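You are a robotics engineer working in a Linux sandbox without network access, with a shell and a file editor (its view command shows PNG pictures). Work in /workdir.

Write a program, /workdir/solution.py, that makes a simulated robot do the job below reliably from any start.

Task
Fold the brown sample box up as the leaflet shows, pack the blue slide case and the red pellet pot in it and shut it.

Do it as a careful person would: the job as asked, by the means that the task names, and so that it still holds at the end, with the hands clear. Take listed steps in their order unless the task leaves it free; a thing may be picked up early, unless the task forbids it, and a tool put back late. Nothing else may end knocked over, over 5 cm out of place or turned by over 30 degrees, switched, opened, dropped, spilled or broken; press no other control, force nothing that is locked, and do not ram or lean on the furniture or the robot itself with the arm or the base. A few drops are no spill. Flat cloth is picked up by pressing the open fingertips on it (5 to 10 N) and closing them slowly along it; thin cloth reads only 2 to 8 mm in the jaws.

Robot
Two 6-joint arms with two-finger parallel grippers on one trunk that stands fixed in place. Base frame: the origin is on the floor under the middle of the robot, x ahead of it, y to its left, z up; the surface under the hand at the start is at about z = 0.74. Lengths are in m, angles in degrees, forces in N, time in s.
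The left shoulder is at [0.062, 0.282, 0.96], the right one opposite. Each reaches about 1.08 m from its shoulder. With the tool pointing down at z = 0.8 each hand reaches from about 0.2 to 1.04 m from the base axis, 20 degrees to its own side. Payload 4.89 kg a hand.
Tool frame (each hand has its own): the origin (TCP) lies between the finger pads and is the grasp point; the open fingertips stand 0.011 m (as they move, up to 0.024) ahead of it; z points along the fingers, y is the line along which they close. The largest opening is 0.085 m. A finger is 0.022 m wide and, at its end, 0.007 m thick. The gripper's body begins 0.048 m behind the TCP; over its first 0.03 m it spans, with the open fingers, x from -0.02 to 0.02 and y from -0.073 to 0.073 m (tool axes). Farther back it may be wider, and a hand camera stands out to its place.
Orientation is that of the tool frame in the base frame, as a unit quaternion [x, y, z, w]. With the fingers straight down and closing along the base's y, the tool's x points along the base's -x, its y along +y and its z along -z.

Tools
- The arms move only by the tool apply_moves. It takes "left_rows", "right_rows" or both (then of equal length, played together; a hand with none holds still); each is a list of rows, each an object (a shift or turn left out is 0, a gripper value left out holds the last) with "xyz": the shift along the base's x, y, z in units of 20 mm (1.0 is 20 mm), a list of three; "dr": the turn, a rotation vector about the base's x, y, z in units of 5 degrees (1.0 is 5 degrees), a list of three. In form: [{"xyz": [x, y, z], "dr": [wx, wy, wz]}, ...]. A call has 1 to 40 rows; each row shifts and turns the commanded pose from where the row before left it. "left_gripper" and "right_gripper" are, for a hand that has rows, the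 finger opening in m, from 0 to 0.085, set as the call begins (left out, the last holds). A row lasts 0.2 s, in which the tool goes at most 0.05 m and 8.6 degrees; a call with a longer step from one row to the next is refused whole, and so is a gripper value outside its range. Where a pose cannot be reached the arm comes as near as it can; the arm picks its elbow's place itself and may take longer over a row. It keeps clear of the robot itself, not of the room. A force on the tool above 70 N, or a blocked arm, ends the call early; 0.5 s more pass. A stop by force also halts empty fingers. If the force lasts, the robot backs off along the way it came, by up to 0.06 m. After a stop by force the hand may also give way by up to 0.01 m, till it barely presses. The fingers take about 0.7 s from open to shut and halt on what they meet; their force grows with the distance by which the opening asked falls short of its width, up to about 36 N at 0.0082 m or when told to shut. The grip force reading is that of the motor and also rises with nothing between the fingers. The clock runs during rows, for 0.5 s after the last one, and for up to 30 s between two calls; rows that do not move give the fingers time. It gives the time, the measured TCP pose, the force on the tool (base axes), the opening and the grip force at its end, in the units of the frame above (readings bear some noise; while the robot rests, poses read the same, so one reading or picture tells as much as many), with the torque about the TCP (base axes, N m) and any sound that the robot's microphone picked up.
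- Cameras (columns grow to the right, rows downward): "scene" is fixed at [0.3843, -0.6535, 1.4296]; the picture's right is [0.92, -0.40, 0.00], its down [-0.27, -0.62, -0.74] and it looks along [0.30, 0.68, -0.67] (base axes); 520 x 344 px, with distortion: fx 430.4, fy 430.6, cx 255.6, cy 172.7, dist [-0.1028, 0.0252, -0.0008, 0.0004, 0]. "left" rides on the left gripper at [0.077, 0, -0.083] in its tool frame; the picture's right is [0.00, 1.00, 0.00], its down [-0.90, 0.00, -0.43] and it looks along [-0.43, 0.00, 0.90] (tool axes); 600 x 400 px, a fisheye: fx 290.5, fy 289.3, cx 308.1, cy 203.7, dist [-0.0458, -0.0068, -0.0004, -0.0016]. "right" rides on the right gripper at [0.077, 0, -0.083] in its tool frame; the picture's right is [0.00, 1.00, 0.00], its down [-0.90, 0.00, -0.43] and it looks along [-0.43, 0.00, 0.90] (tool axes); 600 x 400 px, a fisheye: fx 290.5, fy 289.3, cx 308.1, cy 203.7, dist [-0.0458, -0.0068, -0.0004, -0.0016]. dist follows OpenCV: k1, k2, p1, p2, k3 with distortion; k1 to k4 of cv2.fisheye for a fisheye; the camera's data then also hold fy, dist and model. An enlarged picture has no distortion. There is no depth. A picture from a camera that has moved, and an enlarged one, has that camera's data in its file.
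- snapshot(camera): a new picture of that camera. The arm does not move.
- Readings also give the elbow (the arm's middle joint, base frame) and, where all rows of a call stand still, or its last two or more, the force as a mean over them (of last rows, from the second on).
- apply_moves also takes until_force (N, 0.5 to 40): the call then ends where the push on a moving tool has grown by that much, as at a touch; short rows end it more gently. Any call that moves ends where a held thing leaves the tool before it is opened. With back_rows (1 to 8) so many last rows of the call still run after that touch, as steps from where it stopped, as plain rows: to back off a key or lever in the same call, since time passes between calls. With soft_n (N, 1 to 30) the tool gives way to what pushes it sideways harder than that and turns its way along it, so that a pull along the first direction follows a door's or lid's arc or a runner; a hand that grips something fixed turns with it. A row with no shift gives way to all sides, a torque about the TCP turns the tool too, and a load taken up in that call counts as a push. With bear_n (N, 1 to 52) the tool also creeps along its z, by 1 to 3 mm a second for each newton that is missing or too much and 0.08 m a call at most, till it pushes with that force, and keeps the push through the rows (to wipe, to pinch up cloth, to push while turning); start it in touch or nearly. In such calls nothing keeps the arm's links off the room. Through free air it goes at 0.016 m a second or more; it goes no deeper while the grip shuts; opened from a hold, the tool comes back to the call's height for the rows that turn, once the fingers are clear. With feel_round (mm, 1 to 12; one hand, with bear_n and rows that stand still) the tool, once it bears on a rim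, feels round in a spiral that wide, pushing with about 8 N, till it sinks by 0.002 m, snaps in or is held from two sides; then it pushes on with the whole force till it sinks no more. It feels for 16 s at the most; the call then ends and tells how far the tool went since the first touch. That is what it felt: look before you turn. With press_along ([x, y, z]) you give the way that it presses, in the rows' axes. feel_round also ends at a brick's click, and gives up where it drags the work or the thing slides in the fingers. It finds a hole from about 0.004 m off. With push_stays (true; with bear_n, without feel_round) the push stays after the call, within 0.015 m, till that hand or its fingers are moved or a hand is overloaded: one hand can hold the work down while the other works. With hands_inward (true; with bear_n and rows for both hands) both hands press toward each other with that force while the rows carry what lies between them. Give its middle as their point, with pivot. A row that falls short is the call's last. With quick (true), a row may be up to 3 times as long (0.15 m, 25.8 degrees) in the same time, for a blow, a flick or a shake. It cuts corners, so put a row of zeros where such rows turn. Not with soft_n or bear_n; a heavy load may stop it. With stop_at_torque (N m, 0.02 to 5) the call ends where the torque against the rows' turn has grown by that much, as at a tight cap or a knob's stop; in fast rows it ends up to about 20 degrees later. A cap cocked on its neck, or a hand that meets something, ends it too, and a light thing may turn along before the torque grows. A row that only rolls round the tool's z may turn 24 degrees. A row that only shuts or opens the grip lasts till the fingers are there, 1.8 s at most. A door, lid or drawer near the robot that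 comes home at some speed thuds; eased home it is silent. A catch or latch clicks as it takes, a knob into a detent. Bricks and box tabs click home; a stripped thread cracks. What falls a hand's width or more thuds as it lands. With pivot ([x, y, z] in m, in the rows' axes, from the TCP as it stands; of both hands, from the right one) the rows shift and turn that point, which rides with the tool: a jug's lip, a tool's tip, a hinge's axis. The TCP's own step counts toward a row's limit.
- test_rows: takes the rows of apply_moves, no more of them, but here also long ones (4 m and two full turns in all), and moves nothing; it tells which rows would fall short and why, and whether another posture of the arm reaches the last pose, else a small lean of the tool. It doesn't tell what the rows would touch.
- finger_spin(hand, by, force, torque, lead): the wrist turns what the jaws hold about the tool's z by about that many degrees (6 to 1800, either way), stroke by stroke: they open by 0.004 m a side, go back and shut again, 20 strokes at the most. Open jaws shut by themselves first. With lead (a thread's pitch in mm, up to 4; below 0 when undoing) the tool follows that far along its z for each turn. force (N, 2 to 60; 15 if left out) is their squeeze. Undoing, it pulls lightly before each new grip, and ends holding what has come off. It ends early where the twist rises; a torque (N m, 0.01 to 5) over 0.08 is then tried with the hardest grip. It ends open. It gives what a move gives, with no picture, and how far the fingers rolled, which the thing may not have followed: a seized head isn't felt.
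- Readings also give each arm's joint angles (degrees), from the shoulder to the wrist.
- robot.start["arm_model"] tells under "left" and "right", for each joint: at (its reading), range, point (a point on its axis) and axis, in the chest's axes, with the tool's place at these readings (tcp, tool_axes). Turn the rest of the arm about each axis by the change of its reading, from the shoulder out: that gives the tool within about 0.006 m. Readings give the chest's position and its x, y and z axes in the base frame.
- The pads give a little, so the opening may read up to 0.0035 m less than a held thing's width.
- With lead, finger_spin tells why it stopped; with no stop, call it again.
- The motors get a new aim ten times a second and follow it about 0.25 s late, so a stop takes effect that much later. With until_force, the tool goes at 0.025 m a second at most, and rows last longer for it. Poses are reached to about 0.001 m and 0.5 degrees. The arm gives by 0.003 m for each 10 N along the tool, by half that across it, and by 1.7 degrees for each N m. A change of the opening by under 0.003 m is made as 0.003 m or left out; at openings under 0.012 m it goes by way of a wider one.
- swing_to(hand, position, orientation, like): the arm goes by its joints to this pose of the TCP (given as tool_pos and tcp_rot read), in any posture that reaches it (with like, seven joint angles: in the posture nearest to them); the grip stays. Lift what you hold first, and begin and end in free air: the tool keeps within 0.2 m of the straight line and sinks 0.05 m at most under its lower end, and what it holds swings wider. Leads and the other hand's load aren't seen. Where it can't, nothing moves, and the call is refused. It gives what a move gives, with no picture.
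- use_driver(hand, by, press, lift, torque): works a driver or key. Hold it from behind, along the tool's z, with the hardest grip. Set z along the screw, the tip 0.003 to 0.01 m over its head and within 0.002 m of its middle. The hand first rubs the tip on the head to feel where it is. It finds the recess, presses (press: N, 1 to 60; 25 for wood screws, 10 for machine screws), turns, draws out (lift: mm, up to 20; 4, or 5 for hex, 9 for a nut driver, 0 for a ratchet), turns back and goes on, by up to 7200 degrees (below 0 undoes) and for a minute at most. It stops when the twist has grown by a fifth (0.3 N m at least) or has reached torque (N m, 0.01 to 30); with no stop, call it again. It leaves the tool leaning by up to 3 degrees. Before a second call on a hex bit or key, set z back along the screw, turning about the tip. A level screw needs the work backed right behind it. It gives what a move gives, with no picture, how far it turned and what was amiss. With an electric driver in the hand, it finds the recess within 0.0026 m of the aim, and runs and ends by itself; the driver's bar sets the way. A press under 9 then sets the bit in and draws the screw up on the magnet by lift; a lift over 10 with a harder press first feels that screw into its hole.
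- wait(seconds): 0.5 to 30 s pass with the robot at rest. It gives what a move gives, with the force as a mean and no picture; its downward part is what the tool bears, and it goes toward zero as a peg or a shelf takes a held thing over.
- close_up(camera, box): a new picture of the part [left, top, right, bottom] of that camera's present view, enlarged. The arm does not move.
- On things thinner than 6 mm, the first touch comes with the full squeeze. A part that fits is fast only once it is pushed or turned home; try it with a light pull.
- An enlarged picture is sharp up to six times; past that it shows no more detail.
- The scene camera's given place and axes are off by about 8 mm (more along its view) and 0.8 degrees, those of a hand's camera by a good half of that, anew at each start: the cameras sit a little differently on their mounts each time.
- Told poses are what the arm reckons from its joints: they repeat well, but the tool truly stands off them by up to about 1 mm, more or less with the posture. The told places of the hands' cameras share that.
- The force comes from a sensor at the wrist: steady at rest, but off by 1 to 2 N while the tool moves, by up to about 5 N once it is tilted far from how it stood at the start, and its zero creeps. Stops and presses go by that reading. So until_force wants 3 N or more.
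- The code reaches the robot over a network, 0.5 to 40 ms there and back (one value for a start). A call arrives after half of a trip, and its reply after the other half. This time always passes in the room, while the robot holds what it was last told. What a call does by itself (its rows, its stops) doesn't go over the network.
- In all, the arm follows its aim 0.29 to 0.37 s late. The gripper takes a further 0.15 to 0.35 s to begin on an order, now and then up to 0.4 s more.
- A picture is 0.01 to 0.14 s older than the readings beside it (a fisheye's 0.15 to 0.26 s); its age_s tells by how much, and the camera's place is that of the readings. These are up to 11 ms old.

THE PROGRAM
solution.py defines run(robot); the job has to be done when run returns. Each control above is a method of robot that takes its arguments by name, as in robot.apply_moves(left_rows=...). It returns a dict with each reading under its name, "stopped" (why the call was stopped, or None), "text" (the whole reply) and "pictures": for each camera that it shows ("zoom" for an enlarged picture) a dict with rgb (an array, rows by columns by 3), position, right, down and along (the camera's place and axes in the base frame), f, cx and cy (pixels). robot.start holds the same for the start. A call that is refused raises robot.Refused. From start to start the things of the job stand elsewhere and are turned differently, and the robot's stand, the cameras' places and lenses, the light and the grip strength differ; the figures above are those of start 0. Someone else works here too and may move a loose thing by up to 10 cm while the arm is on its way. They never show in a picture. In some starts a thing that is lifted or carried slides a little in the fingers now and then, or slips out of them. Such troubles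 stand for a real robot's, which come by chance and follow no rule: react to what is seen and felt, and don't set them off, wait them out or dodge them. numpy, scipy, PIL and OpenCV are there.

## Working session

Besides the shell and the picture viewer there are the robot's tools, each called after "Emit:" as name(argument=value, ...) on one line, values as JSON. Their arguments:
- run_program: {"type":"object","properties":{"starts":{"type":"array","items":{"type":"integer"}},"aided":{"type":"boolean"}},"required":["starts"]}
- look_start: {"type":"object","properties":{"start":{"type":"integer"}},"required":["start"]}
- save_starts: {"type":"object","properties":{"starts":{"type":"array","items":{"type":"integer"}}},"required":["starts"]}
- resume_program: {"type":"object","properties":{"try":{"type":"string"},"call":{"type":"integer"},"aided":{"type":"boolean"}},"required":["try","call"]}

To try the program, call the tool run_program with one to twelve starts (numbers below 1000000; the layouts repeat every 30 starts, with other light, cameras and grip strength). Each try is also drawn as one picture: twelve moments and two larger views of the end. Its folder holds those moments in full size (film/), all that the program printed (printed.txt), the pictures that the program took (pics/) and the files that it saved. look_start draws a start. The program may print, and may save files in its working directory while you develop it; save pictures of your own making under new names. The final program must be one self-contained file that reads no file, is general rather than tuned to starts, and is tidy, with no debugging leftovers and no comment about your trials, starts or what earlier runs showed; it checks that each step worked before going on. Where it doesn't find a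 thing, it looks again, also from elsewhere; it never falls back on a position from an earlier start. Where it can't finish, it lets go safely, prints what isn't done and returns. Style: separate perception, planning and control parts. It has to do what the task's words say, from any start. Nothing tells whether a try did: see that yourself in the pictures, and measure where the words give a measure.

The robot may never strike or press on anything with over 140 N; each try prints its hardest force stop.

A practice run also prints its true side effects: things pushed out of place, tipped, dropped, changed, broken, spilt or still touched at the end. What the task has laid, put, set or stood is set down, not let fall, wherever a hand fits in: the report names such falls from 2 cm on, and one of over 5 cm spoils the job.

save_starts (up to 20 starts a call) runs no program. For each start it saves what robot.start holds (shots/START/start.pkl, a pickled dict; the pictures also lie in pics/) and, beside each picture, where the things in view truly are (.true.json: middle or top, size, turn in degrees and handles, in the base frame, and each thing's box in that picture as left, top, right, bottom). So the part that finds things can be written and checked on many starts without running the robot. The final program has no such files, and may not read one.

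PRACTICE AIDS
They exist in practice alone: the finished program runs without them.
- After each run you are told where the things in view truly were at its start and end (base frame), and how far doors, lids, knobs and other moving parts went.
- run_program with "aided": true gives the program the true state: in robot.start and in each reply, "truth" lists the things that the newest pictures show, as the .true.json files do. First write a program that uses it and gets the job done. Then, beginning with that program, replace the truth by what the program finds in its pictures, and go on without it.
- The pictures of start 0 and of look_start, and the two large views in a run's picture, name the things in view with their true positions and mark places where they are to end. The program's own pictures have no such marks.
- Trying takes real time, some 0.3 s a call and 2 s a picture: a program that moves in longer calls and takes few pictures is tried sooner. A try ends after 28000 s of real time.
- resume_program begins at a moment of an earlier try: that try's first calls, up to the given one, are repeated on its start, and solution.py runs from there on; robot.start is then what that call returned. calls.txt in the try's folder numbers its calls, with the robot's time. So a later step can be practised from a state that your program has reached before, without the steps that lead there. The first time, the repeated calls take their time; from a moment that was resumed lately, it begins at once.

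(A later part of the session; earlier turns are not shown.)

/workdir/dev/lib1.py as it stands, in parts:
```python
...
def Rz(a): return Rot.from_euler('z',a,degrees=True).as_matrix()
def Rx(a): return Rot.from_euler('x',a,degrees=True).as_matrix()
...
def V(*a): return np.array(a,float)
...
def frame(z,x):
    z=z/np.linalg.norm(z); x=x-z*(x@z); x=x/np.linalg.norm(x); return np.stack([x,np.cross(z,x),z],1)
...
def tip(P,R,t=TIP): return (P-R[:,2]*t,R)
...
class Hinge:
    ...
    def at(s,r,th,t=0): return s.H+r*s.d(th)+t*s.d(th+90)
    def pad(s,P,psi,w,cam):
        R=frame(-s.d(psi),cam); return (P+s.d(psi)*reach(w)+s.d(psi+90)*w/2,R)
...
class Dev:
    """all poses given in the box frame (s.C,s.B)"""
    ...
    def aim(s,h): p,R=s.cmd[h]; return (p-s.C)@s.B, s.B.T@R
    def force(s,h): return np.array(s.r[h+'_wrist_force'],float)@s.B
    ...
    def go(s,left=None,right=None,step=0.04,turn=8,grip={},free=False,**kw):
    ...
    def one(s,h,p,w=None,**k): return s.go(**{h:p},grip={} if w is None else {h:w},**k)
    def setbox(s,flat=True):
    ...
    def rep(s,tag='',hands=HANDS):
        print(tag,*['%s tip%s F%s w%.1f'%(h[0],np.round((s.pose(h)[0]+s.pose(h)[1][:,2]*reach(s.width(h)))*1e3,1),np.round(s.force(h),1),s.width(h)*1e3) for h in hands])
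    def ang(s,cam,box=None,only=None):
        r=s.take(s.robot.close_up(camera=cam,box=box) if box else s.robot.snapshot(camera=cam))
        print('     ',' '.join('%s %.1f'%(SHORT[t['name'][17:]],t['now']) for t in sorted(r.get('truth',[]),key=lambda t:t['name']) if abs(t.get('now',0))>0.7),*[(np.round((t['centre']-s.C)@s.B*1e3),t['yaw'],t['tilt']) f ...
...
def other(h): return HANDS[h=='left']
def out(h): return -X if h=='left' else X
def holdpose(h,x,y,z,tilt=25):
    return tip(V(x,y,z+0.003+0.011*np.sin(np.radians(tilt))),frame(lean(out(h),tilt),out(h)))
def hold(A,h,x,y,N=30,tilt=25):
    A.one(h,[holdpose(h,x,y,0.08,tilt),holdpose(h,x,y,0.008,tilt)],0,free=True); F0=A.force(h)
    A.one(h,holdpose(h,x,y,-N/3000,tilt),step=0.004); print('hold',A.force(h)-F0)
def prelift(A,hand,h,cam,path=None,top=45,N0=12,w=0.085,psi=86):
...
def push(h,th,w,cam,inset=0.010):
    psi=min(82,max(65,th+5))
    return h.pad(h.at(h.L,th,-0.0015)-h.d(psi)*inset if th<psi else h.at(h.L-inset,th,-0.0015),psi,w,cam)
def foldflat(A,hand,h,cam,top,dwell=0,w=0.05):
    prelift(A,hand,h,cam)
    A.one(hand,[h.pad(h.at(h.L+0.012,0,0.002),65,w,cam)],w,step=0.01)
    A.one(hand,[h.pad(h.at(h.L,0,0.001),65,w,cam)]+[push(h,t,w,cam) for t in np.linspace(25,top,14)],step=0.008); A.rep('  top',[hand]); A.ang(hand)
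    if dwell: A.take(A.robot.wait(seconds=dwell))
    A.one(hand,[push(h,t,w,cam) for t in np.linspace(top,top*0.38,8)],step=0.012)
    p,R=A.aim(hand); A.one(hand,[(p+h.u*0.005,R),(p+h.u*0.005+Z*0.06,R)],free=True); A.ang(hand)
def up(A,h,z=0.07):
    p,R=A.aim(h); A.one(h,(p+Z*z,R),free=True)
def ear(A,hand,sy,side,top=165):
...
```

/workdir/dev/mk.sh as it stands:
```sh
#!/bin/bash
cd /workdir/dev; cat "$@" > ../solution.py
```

View /workdir/tmp/a.png

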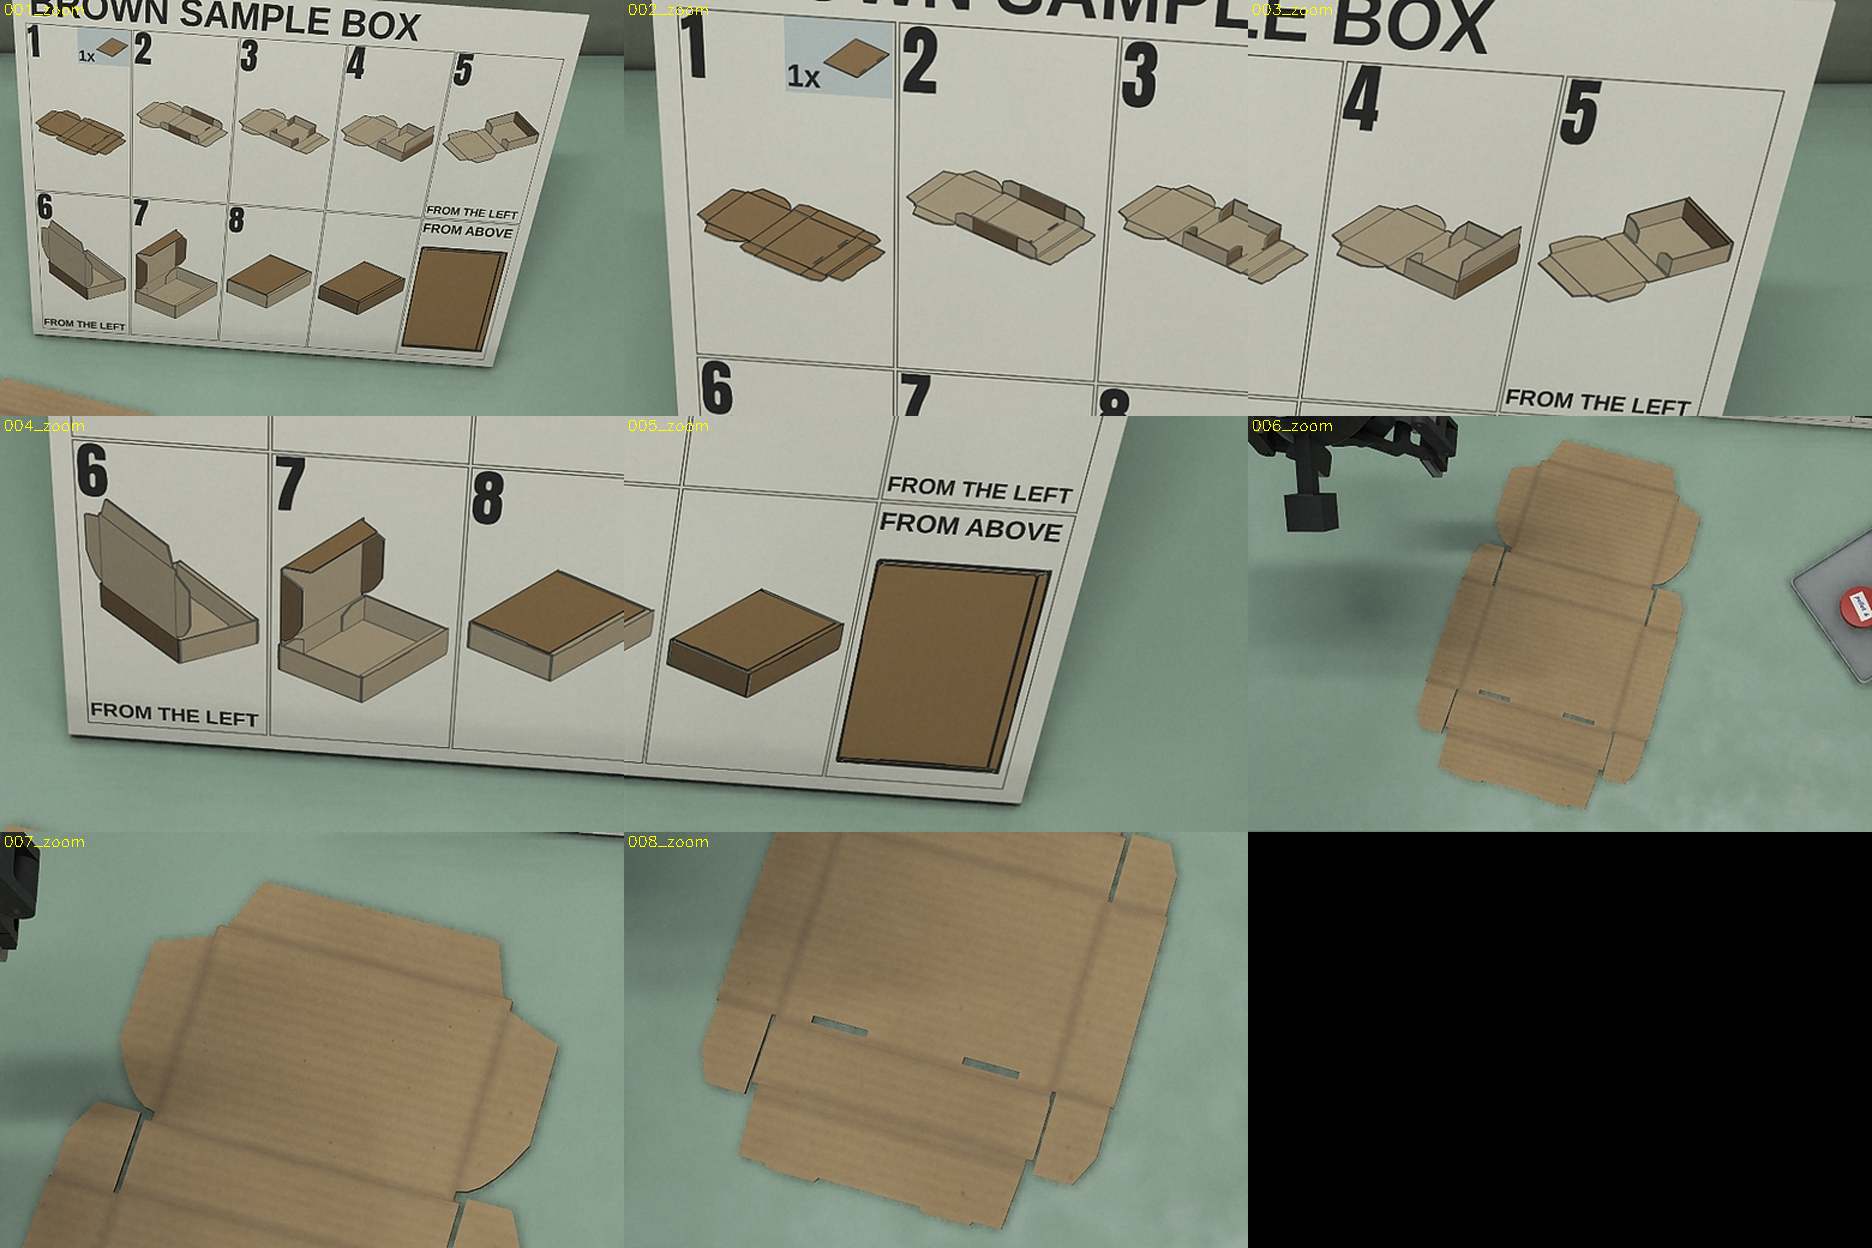

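```bash
cd /workdir; cat > dev/e3.py <<'EOF'
def run(robot):
    A=Dev(robot); A.setbox()
    for hand,top in (('left',140),('right',140)):
        o=other(hand); sx=out(hand)[0]
        h=Hinge(V(sx*0.0915,0,0.0015),sx*X,Z,0.0415)
        A.go(**{hand:h.pad(h.at(h.L+0.008,0,0.09),86,0.085,-Y),o:holdpose(o,-sx*0.05,0,0.09)},grip={hand:0.085,o:0},free=True)
        hold(A,o,-sx*0.05,0)
        foldflat(A,hand,h,-Y,top)
        if hand=='left': up(A,o)
    for sy,top in ((-1,155),(1,170)): ear(A,'right',sy,68,top)
    up(A,'left')
    A.go(left=tip(V(-0.13,0,0.1),frame(-Z,-X)),right=holdpose('right',0.05,0,0.09),free=True)
    hold(A,'right',0.05,0)
    for sy,top in ((-1,162),(1,178)): ear(A,'left',sy,68,top)
    up(A,'right')
    A.ang('scene')
EOF
dev/mk.sh lib1.py e3.py
```

```text
(no output)
```

Emit:
run_program(starts=[1], aided=true)

```text
start 1: the program ran to its end; ended at 94 s after 63 calls; force stops 0; side effects: none; picture: runs/016_start1/film.png
truly, at the start (base frame, m): brown sample box middle [0.472, 0.139, 0.741], turned -105.0 degrees; blue slide case middle [0.569, -0.28, 0.753], turned -143.0 degrees; brown sample box inside top [0.473, 0.139, 0.743], turned -105.0 degrees; red pellet pot middle [0.528, -0.217, 0.753], turned -157.0 degrees; grey sample tray middle [0.548, -0.247, 0.744], turned -147.0 degrees; brown sample box left back ear middle [0.584, 0.225, 0.741], turned to 0.0 degrees (shut 90.0, open 0.0); brown sample box left side middle [0.501, 0.247, 0.741], turned to 0.0 degrees (shut 90.0, open 0.0); brown sample box left lid wing middle [0.664, 0.193, 0.741], turned to 0.0 degrees (shut 90.0, open 0.0); yellow lens cloth middle [0.63, -0.482, 0.762], its own corners [[0.596, -0.401, 0.741], [0.587,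 -0.474, 0.758], [0.646, -0.615, 0.741], [0.599, -0.498, 0.768]], 18% lying open; brown sample box back wall middle [0.556, 0.116, 0.741], turned to -0.0 degrees (shut 90.0, open 0.0); brown sample box lid middle [0.635, 0.095, 0.741], turned to -0.0 degrees (shut 90.0, open 0.0); brown sample box left front ear middle [0.415, 0.27, 0.741], turned to -0.0 degrees (shut 90.0, open 0.0); brown sample box front wall middle [0.387, 0.162, 0.741], turned to -0.0 degrees (shut 90.0, open 0.0); brown sample box lid flap middle [0.71, 0.075, 0.741], turned to 0.0 degrees (shut 90.0, open 0.0); brown sample box wall top middle [0.364, 0.168, 0.741], turned to -0.0 degrees (shut 90.0, open 0.0); brown sample box right back ear middle [0.526, 0.009, 0.741], turned to 0.0 degrees (shut 90.0, open 0.0)
truly, at the end (base frame, m): brown sample box middle [0.473, 0.139, 0.742], turned -105.0 degrees; blue slide case middle [0.569, -0.28, 0.753], turned -143.0 degrees; brown sample box inside top [0.474, 0.139, 0.743], turned -105.0 degrees; red pellet pot middle [0.528, -0.217, 0.753], turned -157.0 degrees; brown sample box left back ear middle [0.555, 0.206, 0.772], turned to 91.6 degrees (shut 90.0, open 0.0); brown sample box right side middle [0.446, 0.039, 0.758], turned to 54.2 degrees (shut 90.0, open 0.0); brown sample box right front ear middle [0.39, 0.075, 0.773], turned to 88.3 degrees (shut 90.0, open 0.0); brown sample box right back ear middle [0.512, 0.041, 0.772], turned to 90.5 degrees (shut 90.0, open 0.0); brown sample box back wall middle [0.557, 0.117, 0.742], turned to -0.0 degrees (shut 90.0, open 0.0); brown sample box left side middle [0.499, 0.24, 0.758], turned to 51.9 degrees (shut 90.0, open 0.0); brown sample box left lid wing middle [0.665, 0.194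, 0.742], turned to 0.0 degrees (shut 90.0, open 0.0); brown sample box front wall middle [0.388, 0.161, 0.742], turned to 0.0 degrees (shut 90.0, open 0.0); brown sample box lid middle [0.636, 0.096, 0.742], turned to 0.0 degrees (shut 90.0, open 0.0); brown sample box wall top middle [0.365, 0.167, 0.742], turned to -0.0 degrees (shut 90.0, open 0.0); brown sample box left front ear middle [0.433, 0.236, 0.773], turned to 89.6 degrees (shut 90.0, open 0.0); brown sample box inner wall middle [0.342, 0.173, 0.742], turned to -0.0 degrees (shut 90.0, open 0.0)
truly, parts that move: brown sample box left back ear turns from 90 (shut) to 0 (open) degrees: 0 at the start, -0.1 to 172 on the way, 91.6 at the end; brown sample box left side turns from 90 (shut) to 0 (open) degrees: 0 at the start, 0 to 134.2 on the way, 51.9 at the end; brown sample box left lid wing turns from 90 (shut) to 0 (open) degrees: 0 at the start, 0 to 0 on the way, 0 at the end; brown sample box back wall turns from 90 (shut) to 0 (open) degrees: -0 at the start, -0 to -0 on the way, -0 at the end; brown sample box lid turns from 90 (shut) to 0 (open) degrees: -0 at the start, -0 to -0 on the way, 0 at the end; brown sample box left front ear turns from 90 (shut) to 0 (open) degrees: -0 at the start, -0.1 to 172 on the way, 89.6 at the end; brown sample box front wall turns from 90 (shut) to 0 (open) degrees: -0 at the start, -0 to -0 on the way, 0 at the end; brown sample box lid flap turns from 90 (shut) to 0 (open) degrees: 0 at the start, 0 to 0 on the way, 0 at the end
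box [0.4715 0.139  0.74  ] -105.03202609244374
hold [ 1.3084 -4.101  20.2   ]
  table z 0.1 cmd -0.5 f 2.3; d 2.7 N 4.9
  table z 0.1 cmd -0.5 f 2.3; d 4.2 N 10.4
  table z 0.1 cmd -0.5 f 2.3; d 4.6 N 10.5
  lifted l tip[-79.1  -0.2  29.9] F[-6.6  1.  -0.7] w85.5
  top l tip[-44.5  -0.2  27.6] F[-2.1 -0.6  4.5] w50.4
      LS 134.2 (array([1., 1., 1.]), -105.0, 0)
      LS 68.2 (array([1., 1., 1.]), -105.0, 0)
hold [ 1.4998 -6.7417 29.7   ]
  table z -0.0 cmd -0.5 f 3.6; d 2.7 N 10.3
  table z -0.0 cmd -0.5 f 3.6; d 3.0 N 10.4
  table z -0.0 cmd -0.5 f 3.6; d 3.4 N 11.9
  lifted r tip[79.7  0.6 29.5] F[8.4 2.4 1.5] w85.5
  top r tip[44.3  0.2 28. ] F[3.7 0.2 3.2] w50.8
      LS 68.2 RS 134.7 (array([-0.,  1.,  1.]), -105.0, 0)
      LS 68.2 RBE -1.0 RFE -1.0 RS 68.8 (array([-0.,  1.,  1.]), -105.0, 0)
  ear r tip[ 79.  -37.5  11.9] F[-0.5 -0.2  0.2] w0.0
      LS 68.2 RBE -1.0 RFE 170.1 RS 63.8 (array([-0.,  1.,  1.]), -105.0, 0)
      LS 68.2 RBE -1.0 RFE 88.4 RS 63.8 (array([-0.,  1.,  1.]), -105.0, 0)
  ear r tip[86.2 33.1 12.9] F[-2.9  1.7  1.2] w0.0
      LS 68.2 RBE 172.0 RFE 88.3 RS 36.3 (array([-0.,  1.,  1.]), -105.0, 0)
      LS 68.2 RBE 90.6 RFE 88.3 RS 54.2 (array([-0.,  1.,  1.]), -105.0, 0)
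hold [ 0.4624 -2.8786 19.8   ]
  ear l tip[-82.2 -35.7  11.9] F[ 0.9 -3.1  1.6] w0.0
      LFE 172.0 LS 50.7 RBE 90.5 RFE 88.3 RS 54.2 (array([-0.,  1.,  1.]), -105.0, 0)
      LFE 89.6 LS 54.4 RBE 90.5 RFE 88.3 RS 54.2 (array([-0.,  1.,  1.]), -105.0, 0)
  ear l tip[-89.8  31.8  13. ] F[2.2 1.5 2. ] w0.0
      LBE 172.0 LFE 89.6 LS 26.6 RBE 90.5 RFE 88.3 RS 54.2 (array([-1.,  1.,  1.]), -105.0, 0)
      LBE 91.6 LFE 89.6 LS 51.9 RBE 90.5 RFE 88.3 RS 54.2 (array([-1.,  1.,  1.]), -105.0, 0)
      LBE 91.6 LFE 89.6 LS 51.9 RBE 90.5 RFE 88.3 RS 54.2 (array([-0.,  1.,  2.]), -105.0, 0)
```

```bash
cd /workdir; ls shots/3 shots/3/pics; cat > tmp/t.py <<'EOF'
import json,glob
for s in range(20):
    T={}
    for f in glob.glob(f'shots/{s}/**/*.true.json',recursive=True):
        d=json.load(open(f)); d=d if isinstance(d,list) else d.get('things',d)
        for t in d: T[t['name']]=t
    o=[]
    for k,t in T.items():
        if k.startswith('brown sample box ') or 'pot' in k or 'case' in k: continue
        c=t.get('centre') or t.get('top'); o.append('%s(%.2f,%.2f,%s)'%(k.split()[-1],c[0],c[1],t.get('yaw')))
    print(s,*sorted(o))
EOF
python3 tmp/t.py
```

```text
shots/3:
pics
start.pkl

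shots/3/pics:
000_left.json
000_left.png
000_left.true.json
000_right.json
000_right.png
000_right.true.json
000_scene.json
000_scene.png
000_scene.true.json
0 box(0.52,0.13,-108.0) tray(0.60,-0.22,58.0)
1 box(0.47,0.14,-105.0) cloth(0.63,-0.48,None) tray(0.55,-0.25,-147.0)
2 box(0.49,0.23,-58.0) tray(0.38,-0.07,17.0)
3 box(0.52,0.19,-31.0) tray(0.46,-0.10,69.0)
4 box(0.57,0.26,-95.0) cloth(0.73,-0.33,None) tray(0.54,-0.01,29.0)
5 box(0.50,0.23,6.0) tray(0.49,-0.08,127.0)
6 box(0.42,0.18,-84.0) cloth(0.63,-0.33,None) leaflet(0.87,-0.06,-81.0) tray(0.50,-0.05,-82.0)
7 box(0.49,0.15,-120.0) cloth(0.63,-0.48,None) leaflet(0.90,-0.03,-81.0) tray(0.45,-0.21,-95.0)
8 box(0.52,0.12,-1.0) cloth(0.63,-0.43,None) leaflet(0.89,0.03,-72.0) tray(0.47,-0.16,-109.0)
9 box(0.46,0.22,-122.0) tray(0.49,-0.06,78.0)
10 box(0.52,0.14,160.0) cloth(0.63,-0.48,None) leaflet(0.88,-0.07,-82.0) tray(0.56,-0.24,135.0)
11 box(0.62,0.01,-33.0) tray(0.60,-0.27,-131.0)
12 box(0.44,0.24,18.0) leaflet(0.87,0.10,-72.0) tray(0.56,-0.05,172.0)
13 box(0.47,0.10,-80.0) cloth(0.63,-0.43,None) leaflet(0.91,-0.04,-75.0) tray(0.56,-0.15,52.0)
14 box(0.47,0.02,-49.0) cloth(0.63,-0.53,None)
15 box(0.52,0.09,-97.0) cloth(0.68,-0.48,None) tray(0.54,-0.24,-35.0)
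16 box(0.54,0.20,-152.0) tray(0.66,-0.13,26.0)
17 box(0.51,0.16,15.0) cloth(0.63,-0.43,None) leaflet(0.90,-0.09,-83.0)
18 box(0.54,0.10,-58.0) tray(0.61,-0.21,-165.0)
19 box(0.55,0.18,-82.0) tray(0.47,-0.16,-27.0)
```

```bash
cd /workdir; sed -n 28,36p runs/016_start1/calls.txt; cat >> dev/lib1.py <<'EOF'
def box1(A,x=0.4725,y=0.139,yaw=-105.03): A.C=V(x,y,0.74); A.B=Rz(yaw)
def YZ(x,y,z): return V(x,y*1e-3,z*1e-3)
def front1(A,hand,x0):
    cam=out(hand); h=Hinge(V(x0,-0.0665,0.0015),-Y,Z,0.087); w=0.05
    prelift(A,hand,h,cam,top=50,N0=8); A.ang(hand)
    A.one(hand,[h.pad(h.at(h.L+0.012,0,0.006),65,w,cam)],w,step=0.01)
    path=[h.pad(h.at(h.L,0,0.006),65,w,cam)]+[push(h,t,w,cam,0.012) for t in np.linspace(22,95,8)]
    A.one(hand,path,step=0.01); A.rep('  up',[hand]); A.ang(hand)
    P=lambda a,r: h.pad(YZ(x0,-63+r*np.cos(np.radians(a)),43+r*np.sin(np.radians(a))),75,w,cam)
    for As in ((80,65,50,35),(20,5,-10,-25)):
        A.one(hand,[P(a,33) for a in As],step=0.008); A.rep('  over',[hand]); A.ang(hand)
    A.one(hand,[P(a,33) for a in (-10,20,50,80)]+[push(h,t,w,cam,0.012) for t in (90,70,50,35)],step=0.012); A.ang(hand)
EOF
cat > dev/e4.py <<'EOF'
def run(robot):
    A=Dev(robot); box1(A)
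    for sy in (-1,1): ear(A,'right',sy,68,140)
    up(A,'left')
    A.go(left=tip(V(-0.13,0,0.1),frame(-Z,-X)),right=holdpose('right',0.05,0,0.09),free=True)
    hold(A,'right',0.05,0)
    for sy in (-1,1): ear(A,'left',sy,68,140)
    up(A,'right')
    h=Hinge(V(0.012,-0.0665,0.0015),-Y,Z,0.087)
    A.go(right=h.pad(h.at(h.L+0.008,0,0.1),86,0.085,X),left=holdpose('left',-0.055,0.025,0.09),grip={'right':0.085},free=True)
    hold(A,'left',-0.055,0.025)
    front1(A,'right',0.012)
EOF
dev/mk.sh lib1.py e4.py
```

```text
28 42.7 s apply_moves
29 47.1 s apply_moves
30 47.1 s snapshot
31 49.5 s apply_moves
32 50.8 s apply_moves
33 50.8 s snapshot
34 54.2 s apply_moves
35 58.1 s apply_moves
36 58.1 s snapshot
```

Emit:
resume_program(try="016_start1", call=32, aided=true)

```text
start 1: the program ran to its end; ended at 125 s after 52 calls; force stops 0; side effects: sample box is still touched; picture: runs/017_start1/film.png
truly, at the start (base frame, m): brown sample box middle [0.472, 0.139, 0.741], turned -105.0 degrees; blue slide case middle [0.569, -0.28, 0.753], turned -143.0 degrees; brown sample box inside top [0.473, 0.139, 0.743], turned -105.0 degrees; red pellet pot middle [0.528, -0.217, 0.753], turned -157.0 degrees; grey sample tray middle [0.548, -0.247, 0.744], turned -147.0 degrees; brown sample box left back ear middle [0.584, 0.225, 0.741], turned to 0.0 degrees (shut 90.0, open 0.0); brown sample box left side middle [0.501, 0.247, 0.741], turned to 0.0 degrees (shut 90.0, open 0.0); brown sample box left lid wing middle [0.664, 0.193, 0.741], turned to 0.0 degrees (shut 90.0, open 0.0); yellow lens cloth middle [0.63, -0.482, 0.762], its own corners [[0.596, -0.401, 0.741], [0.587, -0.474, 0.758], [0.646, -0.615, 0.741], [0.599, -0.498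, 0.768]], 18% lying open; brown sample box back wall middle [0.556, 0.116, 0.741], turned to -0.0 degrees (shut 90.0, open 0.0); brown sample box lid middle [0.635, 0.095, 0.741], turned to -0.0 degrees (shut 90.0, open 0.0); brown sample box left front ear middle [0.415, 0.27, 0.741], turned to -0.0 degrees (shut 90.0, open 0.0); brown sample box front wall middle [0.387, 0.162, 0.741], turned to -0.0 degrees (shut 90.0, open 0.0); brown sample box lid flap middle [0.71, 0.075, 0.741], turned to 0.0 degrees (shut 90.0, open 0.0); brown sample box wall top middle [0.364, 0.168, 0.741], turned to -0.0 degrees (shut 90.0, open 0.0); brown sample box right back ear middle [0.526, 0.009, 0.741], turned to 0.0 degrees (shut 90.0, open 0.0)
truly, at the end (base frame, m): brown sample box middle [0.474, 0.138, 0.741], turned -105.0 degrees; blue slide case middle [0.569, -0.28, 0.753], turned -143.0 degrees; brown sample box inside top [0.476, 0.138, 0.743], turned -105.0 degrees; red pellet pot middle [0.528, -0.217, 0.753], turned -157.0 degrees; brown sample box left side middle [0.5, 0.235, 0.76], turned to 64.7 degrees (shut 90.0, open 0.0); brown sample box left back ear middle [0.559, 0.198, 0.77], turned to 81.1 degrees (shut 90.0, open 0.0); brown sample box inner wall middle [0.344, 0.172, 0.742], turned to 0.5 degrees (shut 90.0, open 0.0); brown sample box wall top middle [0.367, 0.166, 0.742], turned to 0.3 degrees (shut 90.0, open 0.0); brown sample box front wall middle [0.39, 0.16, 0.742], turned to 0.0 degrees (shut 90.0, open 0.0); brown sample box left front ear middle [0.429, 0.23, 0.771], turned to 81.5 degrees (shut 90.0, open 0.0); brown sample box back wall middle [0.559, 0.116, 0.741], turned to 0.0 degrees (shut 90.0, open 0.0); brown sample box right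 front ear middle [0.39, 0.081, 0.771], turned to 80.6 degrees (shut 90.0, open 0.0); brown sample box right back ear middle [0.519, 0.045, 0.77], turned to 80.9 degrees (shut 90.0, open 0.0); brown sample box left lid wing middle [0.666, 0.194, 0.742], turned to 0.0 degrees (shut 90.0, open 0.0); brown sample box right side middle [0.449, 0.041, 0.76], turned to 65.1 degrees (shut 90.0, open 0.0); brown sample box lid middle [0.638, 0.096, 0.742], turned to -0.0 degrees (shut 90.0, open 0.0)
truly, parts that move: brown sample box left back ear turns from 90 (shut) to 0 (open) degrees: 0 at the start, -0.1 to 158.6 on the way, 81.1 at the end; brown sample box left side turns from 90 (shut) to 0 (open) degrees: 0 at the start, 0 to 134.2 on the way, 64.7 at the end; brown sample box left lid wing turns from 90 (shut) to 0 (open) degrees: 0 at the start, 0 to 0 on the way, 0 at the end; brown sample box back wall turns from 90 (shut) to 0 (open) degrees: -0 at the start, -0 to -0 on the way, 0 at the end; brown sample box lid turns from 90 (shut) to 0 (open) degrees: -0 at the start, -0 to -0 on the way, -0 at the end; brown sample box left front ear turns from 90 (shut) to 0 (open) degrees: -0 at the start, -0.1 to 158.4 on the way, 81.5 at the end; brown sample box front wall turns from 90 (shut) to 0 (open) degrees: -0 at the start, -0 to -0 on the way, 0 at the end; brown sample box lid flap turns from 90 (shut) to 0 (open) degrees: 0 at the start, 0 to 0 on the way, 0 at the end
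  ear r tip[ 73.2 -43.7  11.5] F[-0.7 -0.6  0.7] w0.0
      LS 68.2 RBE -1.0 RFE 157.0 RS 66.1 (array([-0.,  0.,  1.]), -105.0, 0)
      LS 68.2 RBE -1.0 RFE 80.6 RS 65.6 (array([-0.,  0.,  1.]), -105.0, 0)
  ear r tip[73.2 43.6 12. ] F[-0.4  0.5  0. ] w0.0
      LS 68.2 RBE 157.9 RFE 80.6 RS 65.3 (array([-0.,  0.,  1.]), -105.0, 0)
      LS 68.2 RBE 81.0 RFE 80.6 RS 65.1 (array([-0.,  0.,  1.]), -105.0, 0)
   drift left [ -1.6  -1.1 -10.4]
hold [ 0.2244 -3.1495 22.4   ]
  ear l tip[-73.6 -44.2  12.2] F[-0.2 -1.5 -0.8] w0.0
      LFE 158.4 LS 63.7 RBE 81.0 RFE 80.6 RS 65.1 (array([ 0., -0.,  1.]), -105.0, 0)
      LFE 81.5 LS 63.6 RBE 81.0 RFE 80.6 RS 65.1 (array([-0.,  0.,  1.]), -105.0, 0)
  ear l tip[-73.6  44.2  11.5] F[0.1 0.3 0.3] w0.0
      LBE 158.6 LFE 81.5 LS 64.8 RBE 81.0 RFE 80.6 RS 65.1 (array([-0.,  0.,  1.]), -105.0, 0)
      LBE 81.1 LFE 81.5 LS 64.7 RBE 81.0 RFE 80.6 RS 65.1 (array([-0.,  0.,  1.]), -105.0, 0)
hold [ 2.807  -6.5978 28.2   ]
  table z -0.1 cmd -1.5 f 2.6; d 1.8 N 1.1
  table z -0.1 cmd -1.5 f 2.6; d 3.3 N 3.8
  table z -0.1 cmd -1.5 f 2.6; d 4.3 N 6.3
  table z -0.1 cmd -1.5 f 2.6; d 4.6 N 4.9
  table z -0.1 cmd -1.5 f 2.6; d 5.3 N 6.7
  lifted r tip[ 11.7 -78.6  65.9] F[-0.1 -0.  -0.4] w85.3
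      LBE 81.1 LFE 81.5 LS 64.7 RBE 80.9 RFE 80.6 RS 65.1 (array([1., 2., 1.]), -105.0, 0)
  up r tip[ 12.  -36.9  80.1] F[ 0.3 -0.  -0.8] w50.4
      LBE 81.1 LFE 81.5 LS 64.7 RBE 80.9 RFE 80.6 RS 65.1 (array([1., 2., 1.]), -105.0, 0)
  over r tip[ 11.9 -11.7  68.9] F[ 0.6 -0.6 -1.2] w50.4
      LBE 81.1 LFE 81.5 LS 64.7 RBE 80.9 RFE 80.6 RS 65.1 (array([1., 2., 1.]), -105.0, 0)
  over r tip[11.6 -9.  35.8] F[-0.2  0.  -1. ] w50.4
      LBE 81.1 LFE 81.5 LS 64.7 RBE 80.9 RFE 80.6 RS 65.1 (array([1., 2., 1.]), -105.0, 0)
      LBE 81.1 LFE 81.5 LS 64.7 RBE 80.9 RFE 80.6 RS 65.1 (array([1., 2., 1.]), -105.0, 0)
```

```bash
cd /workdir; tail -26 runs/017_start1/calls.txt | tr '\n' ';'; sed -i 's/top=50,N0=8/top=50,N0=12/' dev/lib1.py; cat > dev/e5.py <<'EOF'
def run(robot):
    A=Dev(robot); box1(A,0.4735,0.1385)
    hold(A,'left',-0.055,0.025)
    front1(A,'right',0.012)
EOF
dev/mk.sh lib1.py e5.py
```

```text
59 91.8 s apply_moves;60 91.8 s snapshot;61 92.8 s apply_moves;62 94.2 s apply_moves;63 95.5 s apply_moves;64 97.1 s apply_moves;65 98.5 s apply_moves;66 99.5 s apply_moves;67 100.5 s apply_moves;68 101.7 s apply_moves;69 102.5 s apply_moves;70 103.3 s apply_moves;71 104.1 s apply_moves;72 105.0 s apply_moves;73 109.6 s apply_moves;74 111.0 s apply_moves;75 111.0 s snapshot;76 112.8 s apply_moves;77 117.2 s apply_moves;78 117.2 s snapshot;79 119.2 s apply_moves;80 119.2 s snapshot;81 121.5 s apply_moves;82 121.6 s snapshot;83 125.4 s apply_moves;84 125.4 s snapshot;
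```

Emit:
resume_program(try="017_start1", call=62, aided=true)

```text
start 1: the program ran to its end; ended at 126 s after 23 calls; force stops 0; side effects: sample box is still touched; picture: runs/018_start1/film.png
truly, at the start (base frame, m): brown sample box middle [0.472, 0.139, 0.741], turned -105.0 degrees; blue slide case middle [0.569, -0.28, 0.753], turned -143.0 degrees; brown sample box inside top [0.473, 0.139, 0.743], turned -105.0 degrees; red pellet pot middle [0.528, -0.217, 0.753], turned -157.0 degrees; grey sample tray middle [0.548, -0.247, 0.744], turned -147.0 degrees; brown sample box left back ear middle [0.584, 0.225, 0.741], turned to 0.0 degrees (shut 90.0, open 0.0); brown sample box left side middle [0.501, 0.247, 0.741], turned to 0.0 degrees (shut 90.0, open 0.0); brown sample box left lid wing middle [0.664, 0.193, 0.741], turned to 0.0 degrees (shut 90.0, open 0.0); yellow lens cloth middle [0.63, -0.482, 0.762], its own corners [[0.596, -0.401, 0.741], [0.587, -0.474, 0.758], [0.646, -0.615, 0.741], [0.599, -0.498, 0.768]], 18% lying open; brown sample box back wall middle [0.556, 0.116, 0.741], turned to -0.0 degrees (shut 90.0, open 0.0); brown sample box lid middle [0.635, 0.095, 0.741], turned to -0.0 degrees (shut 90.0, open 0.0); brown sample box left front ear middle [0.415, 0.27, 0.741], turned to -0.0 degrees (shut 90.0, open 0.0); brown sample box front wall middle [0.387, 0.162, 0.741], turned to -0.0 degrees (shut 90.0, open 0.0); brown sample box lid flap middle [0.71, 0.075, 0.741], turned to 0.0 degrees (shut 90.0, open 0.0); brown sample box wall top middle [0.364, 0.168, 0.741], turned to -0.0 degrees (shut 90.0, open 0.0); brown sample box right back ear middle [0.526, 0.009, 0.741], turned to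 0.0 degrees (shut 90.0, open 0.0)
truly, at the end (base frame, m): brown sample box middle [0.475, 0.138, 0.741], turned -104.0 degrees; blue slide case middle [0.569, -0.28, 0.753], turned -143.0 degrees; brown sample box inside top [0.477, 0.138, 0.743], turned -104.0 degrees; red pellet pot middle [0.528, -0.217, 0.753], turned -157.0 degrees; brown sample box left back ear middle [0.56, 0.198, 0.77], turned to 81.1 degrees (shut 90.0, open 0.0); brown sample box left side middle [0.501, 0.235, 0.76], turned to 64.7 degrees (shut 90.0, open 0.0); brown sample box inner wall middle [0.345, 0.172, 0.742], turned to 0.1 degrees (shut 90.0, open 0.0); brown sample box wall top middle [0.368, 0.166, 0.742], turned to 0.1 degrees (shut 90.0, open 0.0); brown sample box front wall middle [0.391, 0.16, 0.742], turned to 0.1 degrees (shut 90.0, open 0.0); brown sample box left front ear middle [0.43, 0.23, 0.771], turned to 81.4 degrees (shut 90.0, open 0.0); brown sample box back wall middle [0.56, 0.116, 0.742], turned to 0.0 degrees (shut 90.0, open 0.0); brown sample box right front ear middle [0.391, 0.08, 0.771], turned to 80.6 degrees (shut 90.0, open 0.0); brown sample box right back ear middle [0.52, 0.045, 0.77], turned to 80.9 degrees (shut 90.0, open 0.0); brown sample box left lid wing middle [0.667, 0.194, 0.742], turned to 0.0 degrees (shut 90.0, open 0.0); brown sample box right side middle [0.45, 0.041, 0.76], turned to 65.1 degrees (shut 90.0, open 0.0); brown sample box lid middle [0.639, 0.096, 0.742], turned to -0.0 degrees (shut 90.0, open 0.0)
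truly, parts that move: brown sample box left back ear turns from 90 (shut) to 0 (open) degrees: 0 at the start, -0.1 to 158.6 on the way, 81.1 at the end; brown sample box left side turns from 90 (shut) to 0 (open) degrees: 0 at the start, 0 to 68.2 on the way, 64.7 at the end; brown sample box left lid wing turns from 90 (shut) to 0 (open) degrees: 0 at the start, 0 to 0 on the way, 0 at the end; brown sample box back wall turns from 90 (shut) to 0 (open) degrees: -0 at the start, -0 to -0 on the way, 0 at the end; brown sample box lid turns from 90 (shut) to 0 (open) degrees: -0 at the start, -0 to -0 on the way, -0 at the end; brown sample box left front ear turns from 90 (shut) to 0 (open) degrees: -0 at the start, -0.1 to 158.4 on the way, 81.4 at the end; brown sample box front wall turns from 90 (shut) to 0 (open) degrees: -0 at the start, -0 to 0.1 on the way, 0.1 at the end; brown sample box lid flap turns from 90 (shut) to 0 (open) degrees: 0 at the start, 0 to 0 on the way, 0 at the end
hold [ 3.3069 -8.845  27.9   ]
  table z -0.5 cmd -2.5 f 3.7; d 2.7 N 6.0
  table z -0.5 cmd -2.5 f 3.7; d 4.0 N 7.9
  table z -0.5 cmd -2.5 f 3.7; d 4.9 N 9.5
  table z -0.5 cmd -2.5 f 3.7; d 5.4 N 8.2
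  table z -0.5 cmd -2.5 f 3.7; d 6.3 N 10.8
  lifted r tip[ 11.5 -78.7  65.2] F[ 0.2 -0.3 -0.2] w85.3
      LBE 81.1 LFE 81.5 LS 64.7 RBE 80.9 RFE 80.6 RS 65.1 (array([0., 2., 1.]), -104.0, 0)
  up r tip[ 11.8 -37.4  79.8] F[ 0.2  0.1 -0.6] w50.4
      LBE 81.1 LFE 81.4 LS 64.7 RBE 80.9 RFE 80.6 RS 65.1 (array([0., 2., 1.]), -104.0, 0)
  over r tip[ 11.9 -12.2  68.5] F[ 0.1 -0.2 -0.9] w50.4
      LBE 81.1 LFE 81.4 LS 64.7 RBE 80.9 RFE 80.6 RS 65.1 (array([0., 2., 1.]), -104.0, 0)
  over r tip[12.5 -9.5 36.3] F[ 0.2  0.1 -1.1] w50.4
      LBE 81.1 LFE 81.4 LS 64.7 RBE 80.9 RFE 80.6 RS 65.1 (array([0., 2., 1.]), -104.0, 0)
      LBE 81.1 LFE 81.4 LS 64.7 RBE 80.9 RFE 80.6 RS 65.1 (array([0., 2., 1.]), -104.0, 0)
```

```bash
cd /workdir; cat > dev/e5.py <<'EOF'
def hold2(A,h,x,y,N=35,tilt=25):
    A.one(h,[holdpose(h,x,y,0.05,tilt),holdpose(h,x,y,0.006,tilt)],0,free=True); F0=A.force(h)
    A.one(h,holdpose(h,x,y,-N/3000,tilt),step=0.004); F=A.force(h)-F0; print('hold',F)
    p,R=A.aim(h); A.one(h,(p+V(F[0],F[1],0)/4000,R)); print('hold',A.force(h)-F0)
def prelift2(A,hand,h,cam,top=35,N0=11,w=0.085,psi=86):
    P=lambda p: h.pad(p,psi,w,cam)
    A.one(hand,[P(h.at(h.L+0.006,0,0.04)),P(h.at(h.L+0.006,0,0.003))],w,free=True); F0=A.force(hand)
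    z=-0.002
    for i in range(5):
        A.one(hand,P(h.at(h.L+0.006,0,z)),step=0.005); f=(A.force(hand)-F0)@h.n
        if f>1.5: break
        z-=0.001
    A.one(hand,P(h.at(h.L,0,z)),step=0.004); A.rep('touch')
    kw=dict(bear_n=N0,press_along=list(map(float,A.B@-h.d(0))))
    A.one(hand,[P(h.at(h.L,0,z))]*4,**kw); A.rep('bear'); print(A.r['text'].split('chest axes')[0][:0],A.r['stopped'])
    for t in range(0,top,7):
        kw=dict(bear_n=N0,press_along=list(map(float,A.B@-h.d(t))))
        A.one(hand,P(h.at(h.L,t+7,z)),step=0.004,**kw); A.rep('lift %d'%(t+7))
    A.ang(hand)
    p,R=A.aim(hand); A.one(hand,(p+h.d(top-30)*0.025,R),step=0.01,free=True); A.ang(hand)
def run(robot):
    A=Dev(robot); box1(A,0.4735,0.1385)
    hold2(A,'left',-0.055,0.025)
    h=Hinge(V(0.012,-0.0665,0.0015),-Y,Z,0.087)
    prelift2(A,'right',h,X)
EOF
dev/mk.sh lib1.py e5.py
```

```text
(no output)
```

Emit:
resume_program(try="017_start1", call=62, aided=true)

```text
start 1: the program ran to its end; ended at 112 s after 16 calls; force stops 0; side effects: sample box is still touched; picture: runs/019_start1/film.png
truly, at the start (base frame, m): brown sample box middle [0.472, 0.139, 0.741], turned -105.0 degrees; blue slide case middle [0.569, -0.28, 0.753], turned -143.0 degrees; brown sample box inside top [0.473, 0.139, 0.743], turned -105.0 degrees; red pellet pot middle [0.528, -0.217, 0.753], turned -157.0 degrees; grey sample tray middle [0.548, -0.247, 0.744], turned -147.0 degrees; brown sample box left back ear middle [0.584, 0.225, 0.741], turned to 0.0 degrees (shut 90.0, open 0.0); brown sample box left side middle [0.501, 0.247, 0.741], turned to 0.0 degrees (shut 90.0, open 0.0); brown sample box left lid wing middle [0.664, 0.193, 0.741], turned to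 0.0 degrees (shut 90.0, open 0.0); yellow lens cloth middle [0.63, -0.482, 0.762], its own corners [[0.596, -0.401, 0.741], [0.587, -0.474, 0.758], [0.646, -0.615, 0.741], [0.599, -0.498, 0.768]], 18% lying open; brown sample box back wall middle [0.556, 0.116, 0.741], turned to -0.0 degrees (shut 90.0, open 0.0); brown sample box lid middle [0.635, 0.095, 0.741], turned to -0.0 degrees (shut 90.0, open 0.0); brown sample box left front ear middle [0.415, 0.27, 0.741], turned to -0.0 degrees (shut 90.0, open 0.0); brown sample box front wall middle [0.387, 0.162, 0.741], turned to -0.0 degrees (shut 90.0, open 0.0); brown sample box lid flap middle [0.71, 0.075, 0.741], turned to 0.0 degrees (shut 90.0, open 0.0); brown sample box wall top middle [0.364, 0.168, 0.741], turned to -0.0 degrees (shut 90.0, open 0.0); brown sample box right back ear middle [0.526, 0.009, 0.741], turned to 0.0 degrees (shut 90.0, open 0.0)
truly, at the end (base frame, m): brown sample box middle [0.474, 0.138, 0.741], turned -104.0 degrees; blue slide case middle [0.569, -0.28, 0.753], turned -143.0 degrees; brown sample box inside top [0.476, 0.138, 0.743], turned -104.0 degrees; red pellet pot middle [0.528, -0.217, 0.753], turned -157.0 degrees; brown sample box left back ear middle [0.559, 0.198, 0.77], turned to 81.1 degrees (shut 90.0, open 0.0); brown sample box left side middle [0.499, 0.235, 0.76], turned to 64.7 degrees (shut 90.0, open 0.0); brown sample box wall top middle [0.367, 0.166, 0.742], turned to 2.9 degrees (shut 90.0, open 0.0); brown sample box inner wall middle [0.344, 0.172, 0.743], turned to -1.3 degrees (shut 90.0, open 0.0); brown sample box front wall middle [0.39, 0.16, 0.742], turned to 0.2 degrees (shut 90.0, open 0.0); brown sample box right front ear middle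 [0.39, 0.08, 0.771], turned to 80.6 degrees (shut 90.0, open 0.0); brown sample box left front ear middle [0.429, 0.23, 0.771], turned to 81.5 degrees (shut 90.0, open 0.0); brown sample box back wall middle [0.559, 0.116, 0.741], turned to 0.1 degrees (shut 90.0, open 0.0); brown sample box right back ear middle [0.519, 0.045, 0.77], turned to 80.9 degrees (shut 90.0, open 0.0); brown sample box right side middle [0.449, 0.041, 0.76], turned to 65.1 degrees (shut 90.0, open 0.0); brown sample box left lid wing middle [0.666, 0.194, 0.742], turned to 0.0 degrees (shut 90.0, open 0.0); brown sample box lid middle [0.638, 0.096, 0.742], turned to -0.0 degrees (shut 90.0, open 0.0)
truly, parts that move: brown sample box left back ear turns from 90 (shut) to 0 (open) degrees: 0 at the start, 0 to 81.1 on the way, 81.1 at the end; brown sample box left side turns from 90 (shut) to 0 (open) degrees: 0 at the start, 0 to 64.7 on the way, 64.7 at the end; brown sample box left lid wing turns from 90 (shut) to 0 (open) degrees: 0 at the start, 0 to 0 on the way, 0 at the end; brown sample box back wall turns from 90 (shut) to 0 (open) degrees: -0 at the start, -0 to 0.1 on the way, 0.1 at the end; brown sample box lid turns from 90 (shut) to 0 (open) degrees: -0 at the start, -0 to -0 on the way, -0 at the end; brown sample box left front ear turns from 90 (shut) to 0 (open) degrees: -0 at the start, -0 to 81.5 on the way, 81.5 at the end; brown sample box front wall turns from 90 (shut) to 0 (open) degrees: -0 at the start, -0 to 14.2 on the way, 0.2 at the end; brown sample box lid flap turns from 90 (shut) to 0 (open) degrees: 0 at the start, 0 to 0 on the way, 0 at the end
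hold [ 2.925  -7.8086 33.9   ]
hold [ 2.1632 -3.0431 32.4   ]
touch l tip[-55.4  25.1   7.3] F[ 0.  -2.5 32.3] w0.0 r tip[  11.3 -111.8    3. ] F[-0.1 -2.5  4.2] w85.3
bear l tip[-55.5  25.3   7.3] F[-0.2 -1.4 31.9] w0.0 r tip[  11.3 -110.5    2.6] F[  0.8 -10.2   4.8] w85.5
 None
lift 7 l tip[-55.8  25.9   7.4] F[-0.7  0.3 31.3] w0.0 r tip[  11.9 -109.    10.7] F[ 2.3 -8.1 -0.4] w85.5
lift 14 l tip[-55.9  26.1   7.4] F[-1.4  1.  31.6] w0.0 r tip[  12.  -106.2   21.6] F[ 2.8 -7.5  0. ] w85.5
lift 21 l tip[-56.   26.3   7.4] F[-1.5  1.5 31.2] w0.0 r tip[  11.7 -102.8   31.3] F[ 2.9 -7.7  0.7] w85.5
lift 28 l tip[-56.1  26.3   7.4] F[-1.5  1.7 31.4] w0.0 r tip[ 11.7 -97.3  41.3] F[ 1.6 -8.   0.8] w85.5
lift 35 l tip[-56.1  26.2   7.2] F[-1.9  1.  32. ] w0.0 r tip[ 11.4 -87.4  49. ] F[ 0.5 -0.5 -0.4] w85.3
      IW -1.3 LBE 81.1 LFE 81.5 LS 64.7 RBE 80.9 RFE 80.6 RS 65.1 WT 2.9 (array([0., 1., 1.]), -104.0, 0)
   drift right [ 9.7 -1.8 -2.2]
      IW -1.3 LBE 81.1 LFE 81.5 LS 64.7 RBE 80.9 RFE 80.6 RS 65.1 WT 2.9 (array([0., 1., 1.]), -104.0, 0)
```

```bash
cd /workdir; cat >> dev/lib1.py <<'EOF'
def gripside(A,h,y,z=0.008,cam=-Y):
    sx=out(h)[0]; R=frame(-Z,cam)
    A.one(h,[tip(V(sx*0.097,y,0.08),R),tip(V(sx*0.097,y,z),R)],0.045,free=True)
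    A.one(h,[tip(V(sx*0.0915,y,z),R)]*3,0.018); A.one(h,[tip(V(sx*0.0915,y,z),R)]*3,0); A.rep('grip',[h])
def turned(p,R,c,Q): return (c+Q@(p-c),Q@R)
def pol(x,y0,z0,r,a): return YZ(x,y0+r*np.cos(np.radians(a)),z0+r*np.sin(np.radians(a)))
def front1(A,hand,x0):
    o=other(hand); cam=out(hand); h=Hinge(V(x0,-0.0665,0.0015),-Y,Z,0.087); w=0.05
    g=A.aim(o)
    A.go(**{o:turned(*g,V(0,0.0665,0),Rx(-4)),hand:h.pad(h.at(h.L+0.015,0,0.03),65,w,cam)},grip={hand:w})
    A.one(hand,[h.pad(h.at(h.L+0.015,0,0.002),65,w,cam),h.pad(h.at(h.L-0.002,0,0.002),65,w,cam)],step=0.01); A.rep('under'); A.ang(hand)
    A.one(o,(g[0]-Z*0.005,g[1]),step=0.006); A.rep('down')
    P=lambda r,t: h.pad(h.at(r,t),65,w,cam)
    for pts in (((84,8),(80,18),(76,30)),((72,45),(68,60)),((68,75),(70,90))):
        A.one(hand,[P(r/1e3,t) for r,t in pts],step=0.008); A.rep('  up'); A.ang(hand)
    Q=lambda a,r: h.pad(pol(x0,-63,43,r,a),75,w,cam)
    for As in ((80,65,50,35),(20,5,-10,-25)):
        A.one(hand,[Q(a,30) for a in As],step=0.008); A.rep('  over'); A.ang(hand)
    A.one(hand,[Q(a,30) for a in (-10,20,50,80)]+[P(0.07,t) for t in (90,70,50,35)]+[P(0.1,30)],step=0.012); A.ang(hand)
EOF
cat > dev/e5.py <<'EOF'
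def run(robot):
    A=Dev(robot); box1(A,0.4735,0.1385)
    gripside(A,'left',0.01)
    front1(A,'right',0.02)
EOF
dev/mk.sh lib1.py e5.py
```

```text
(no output)
```

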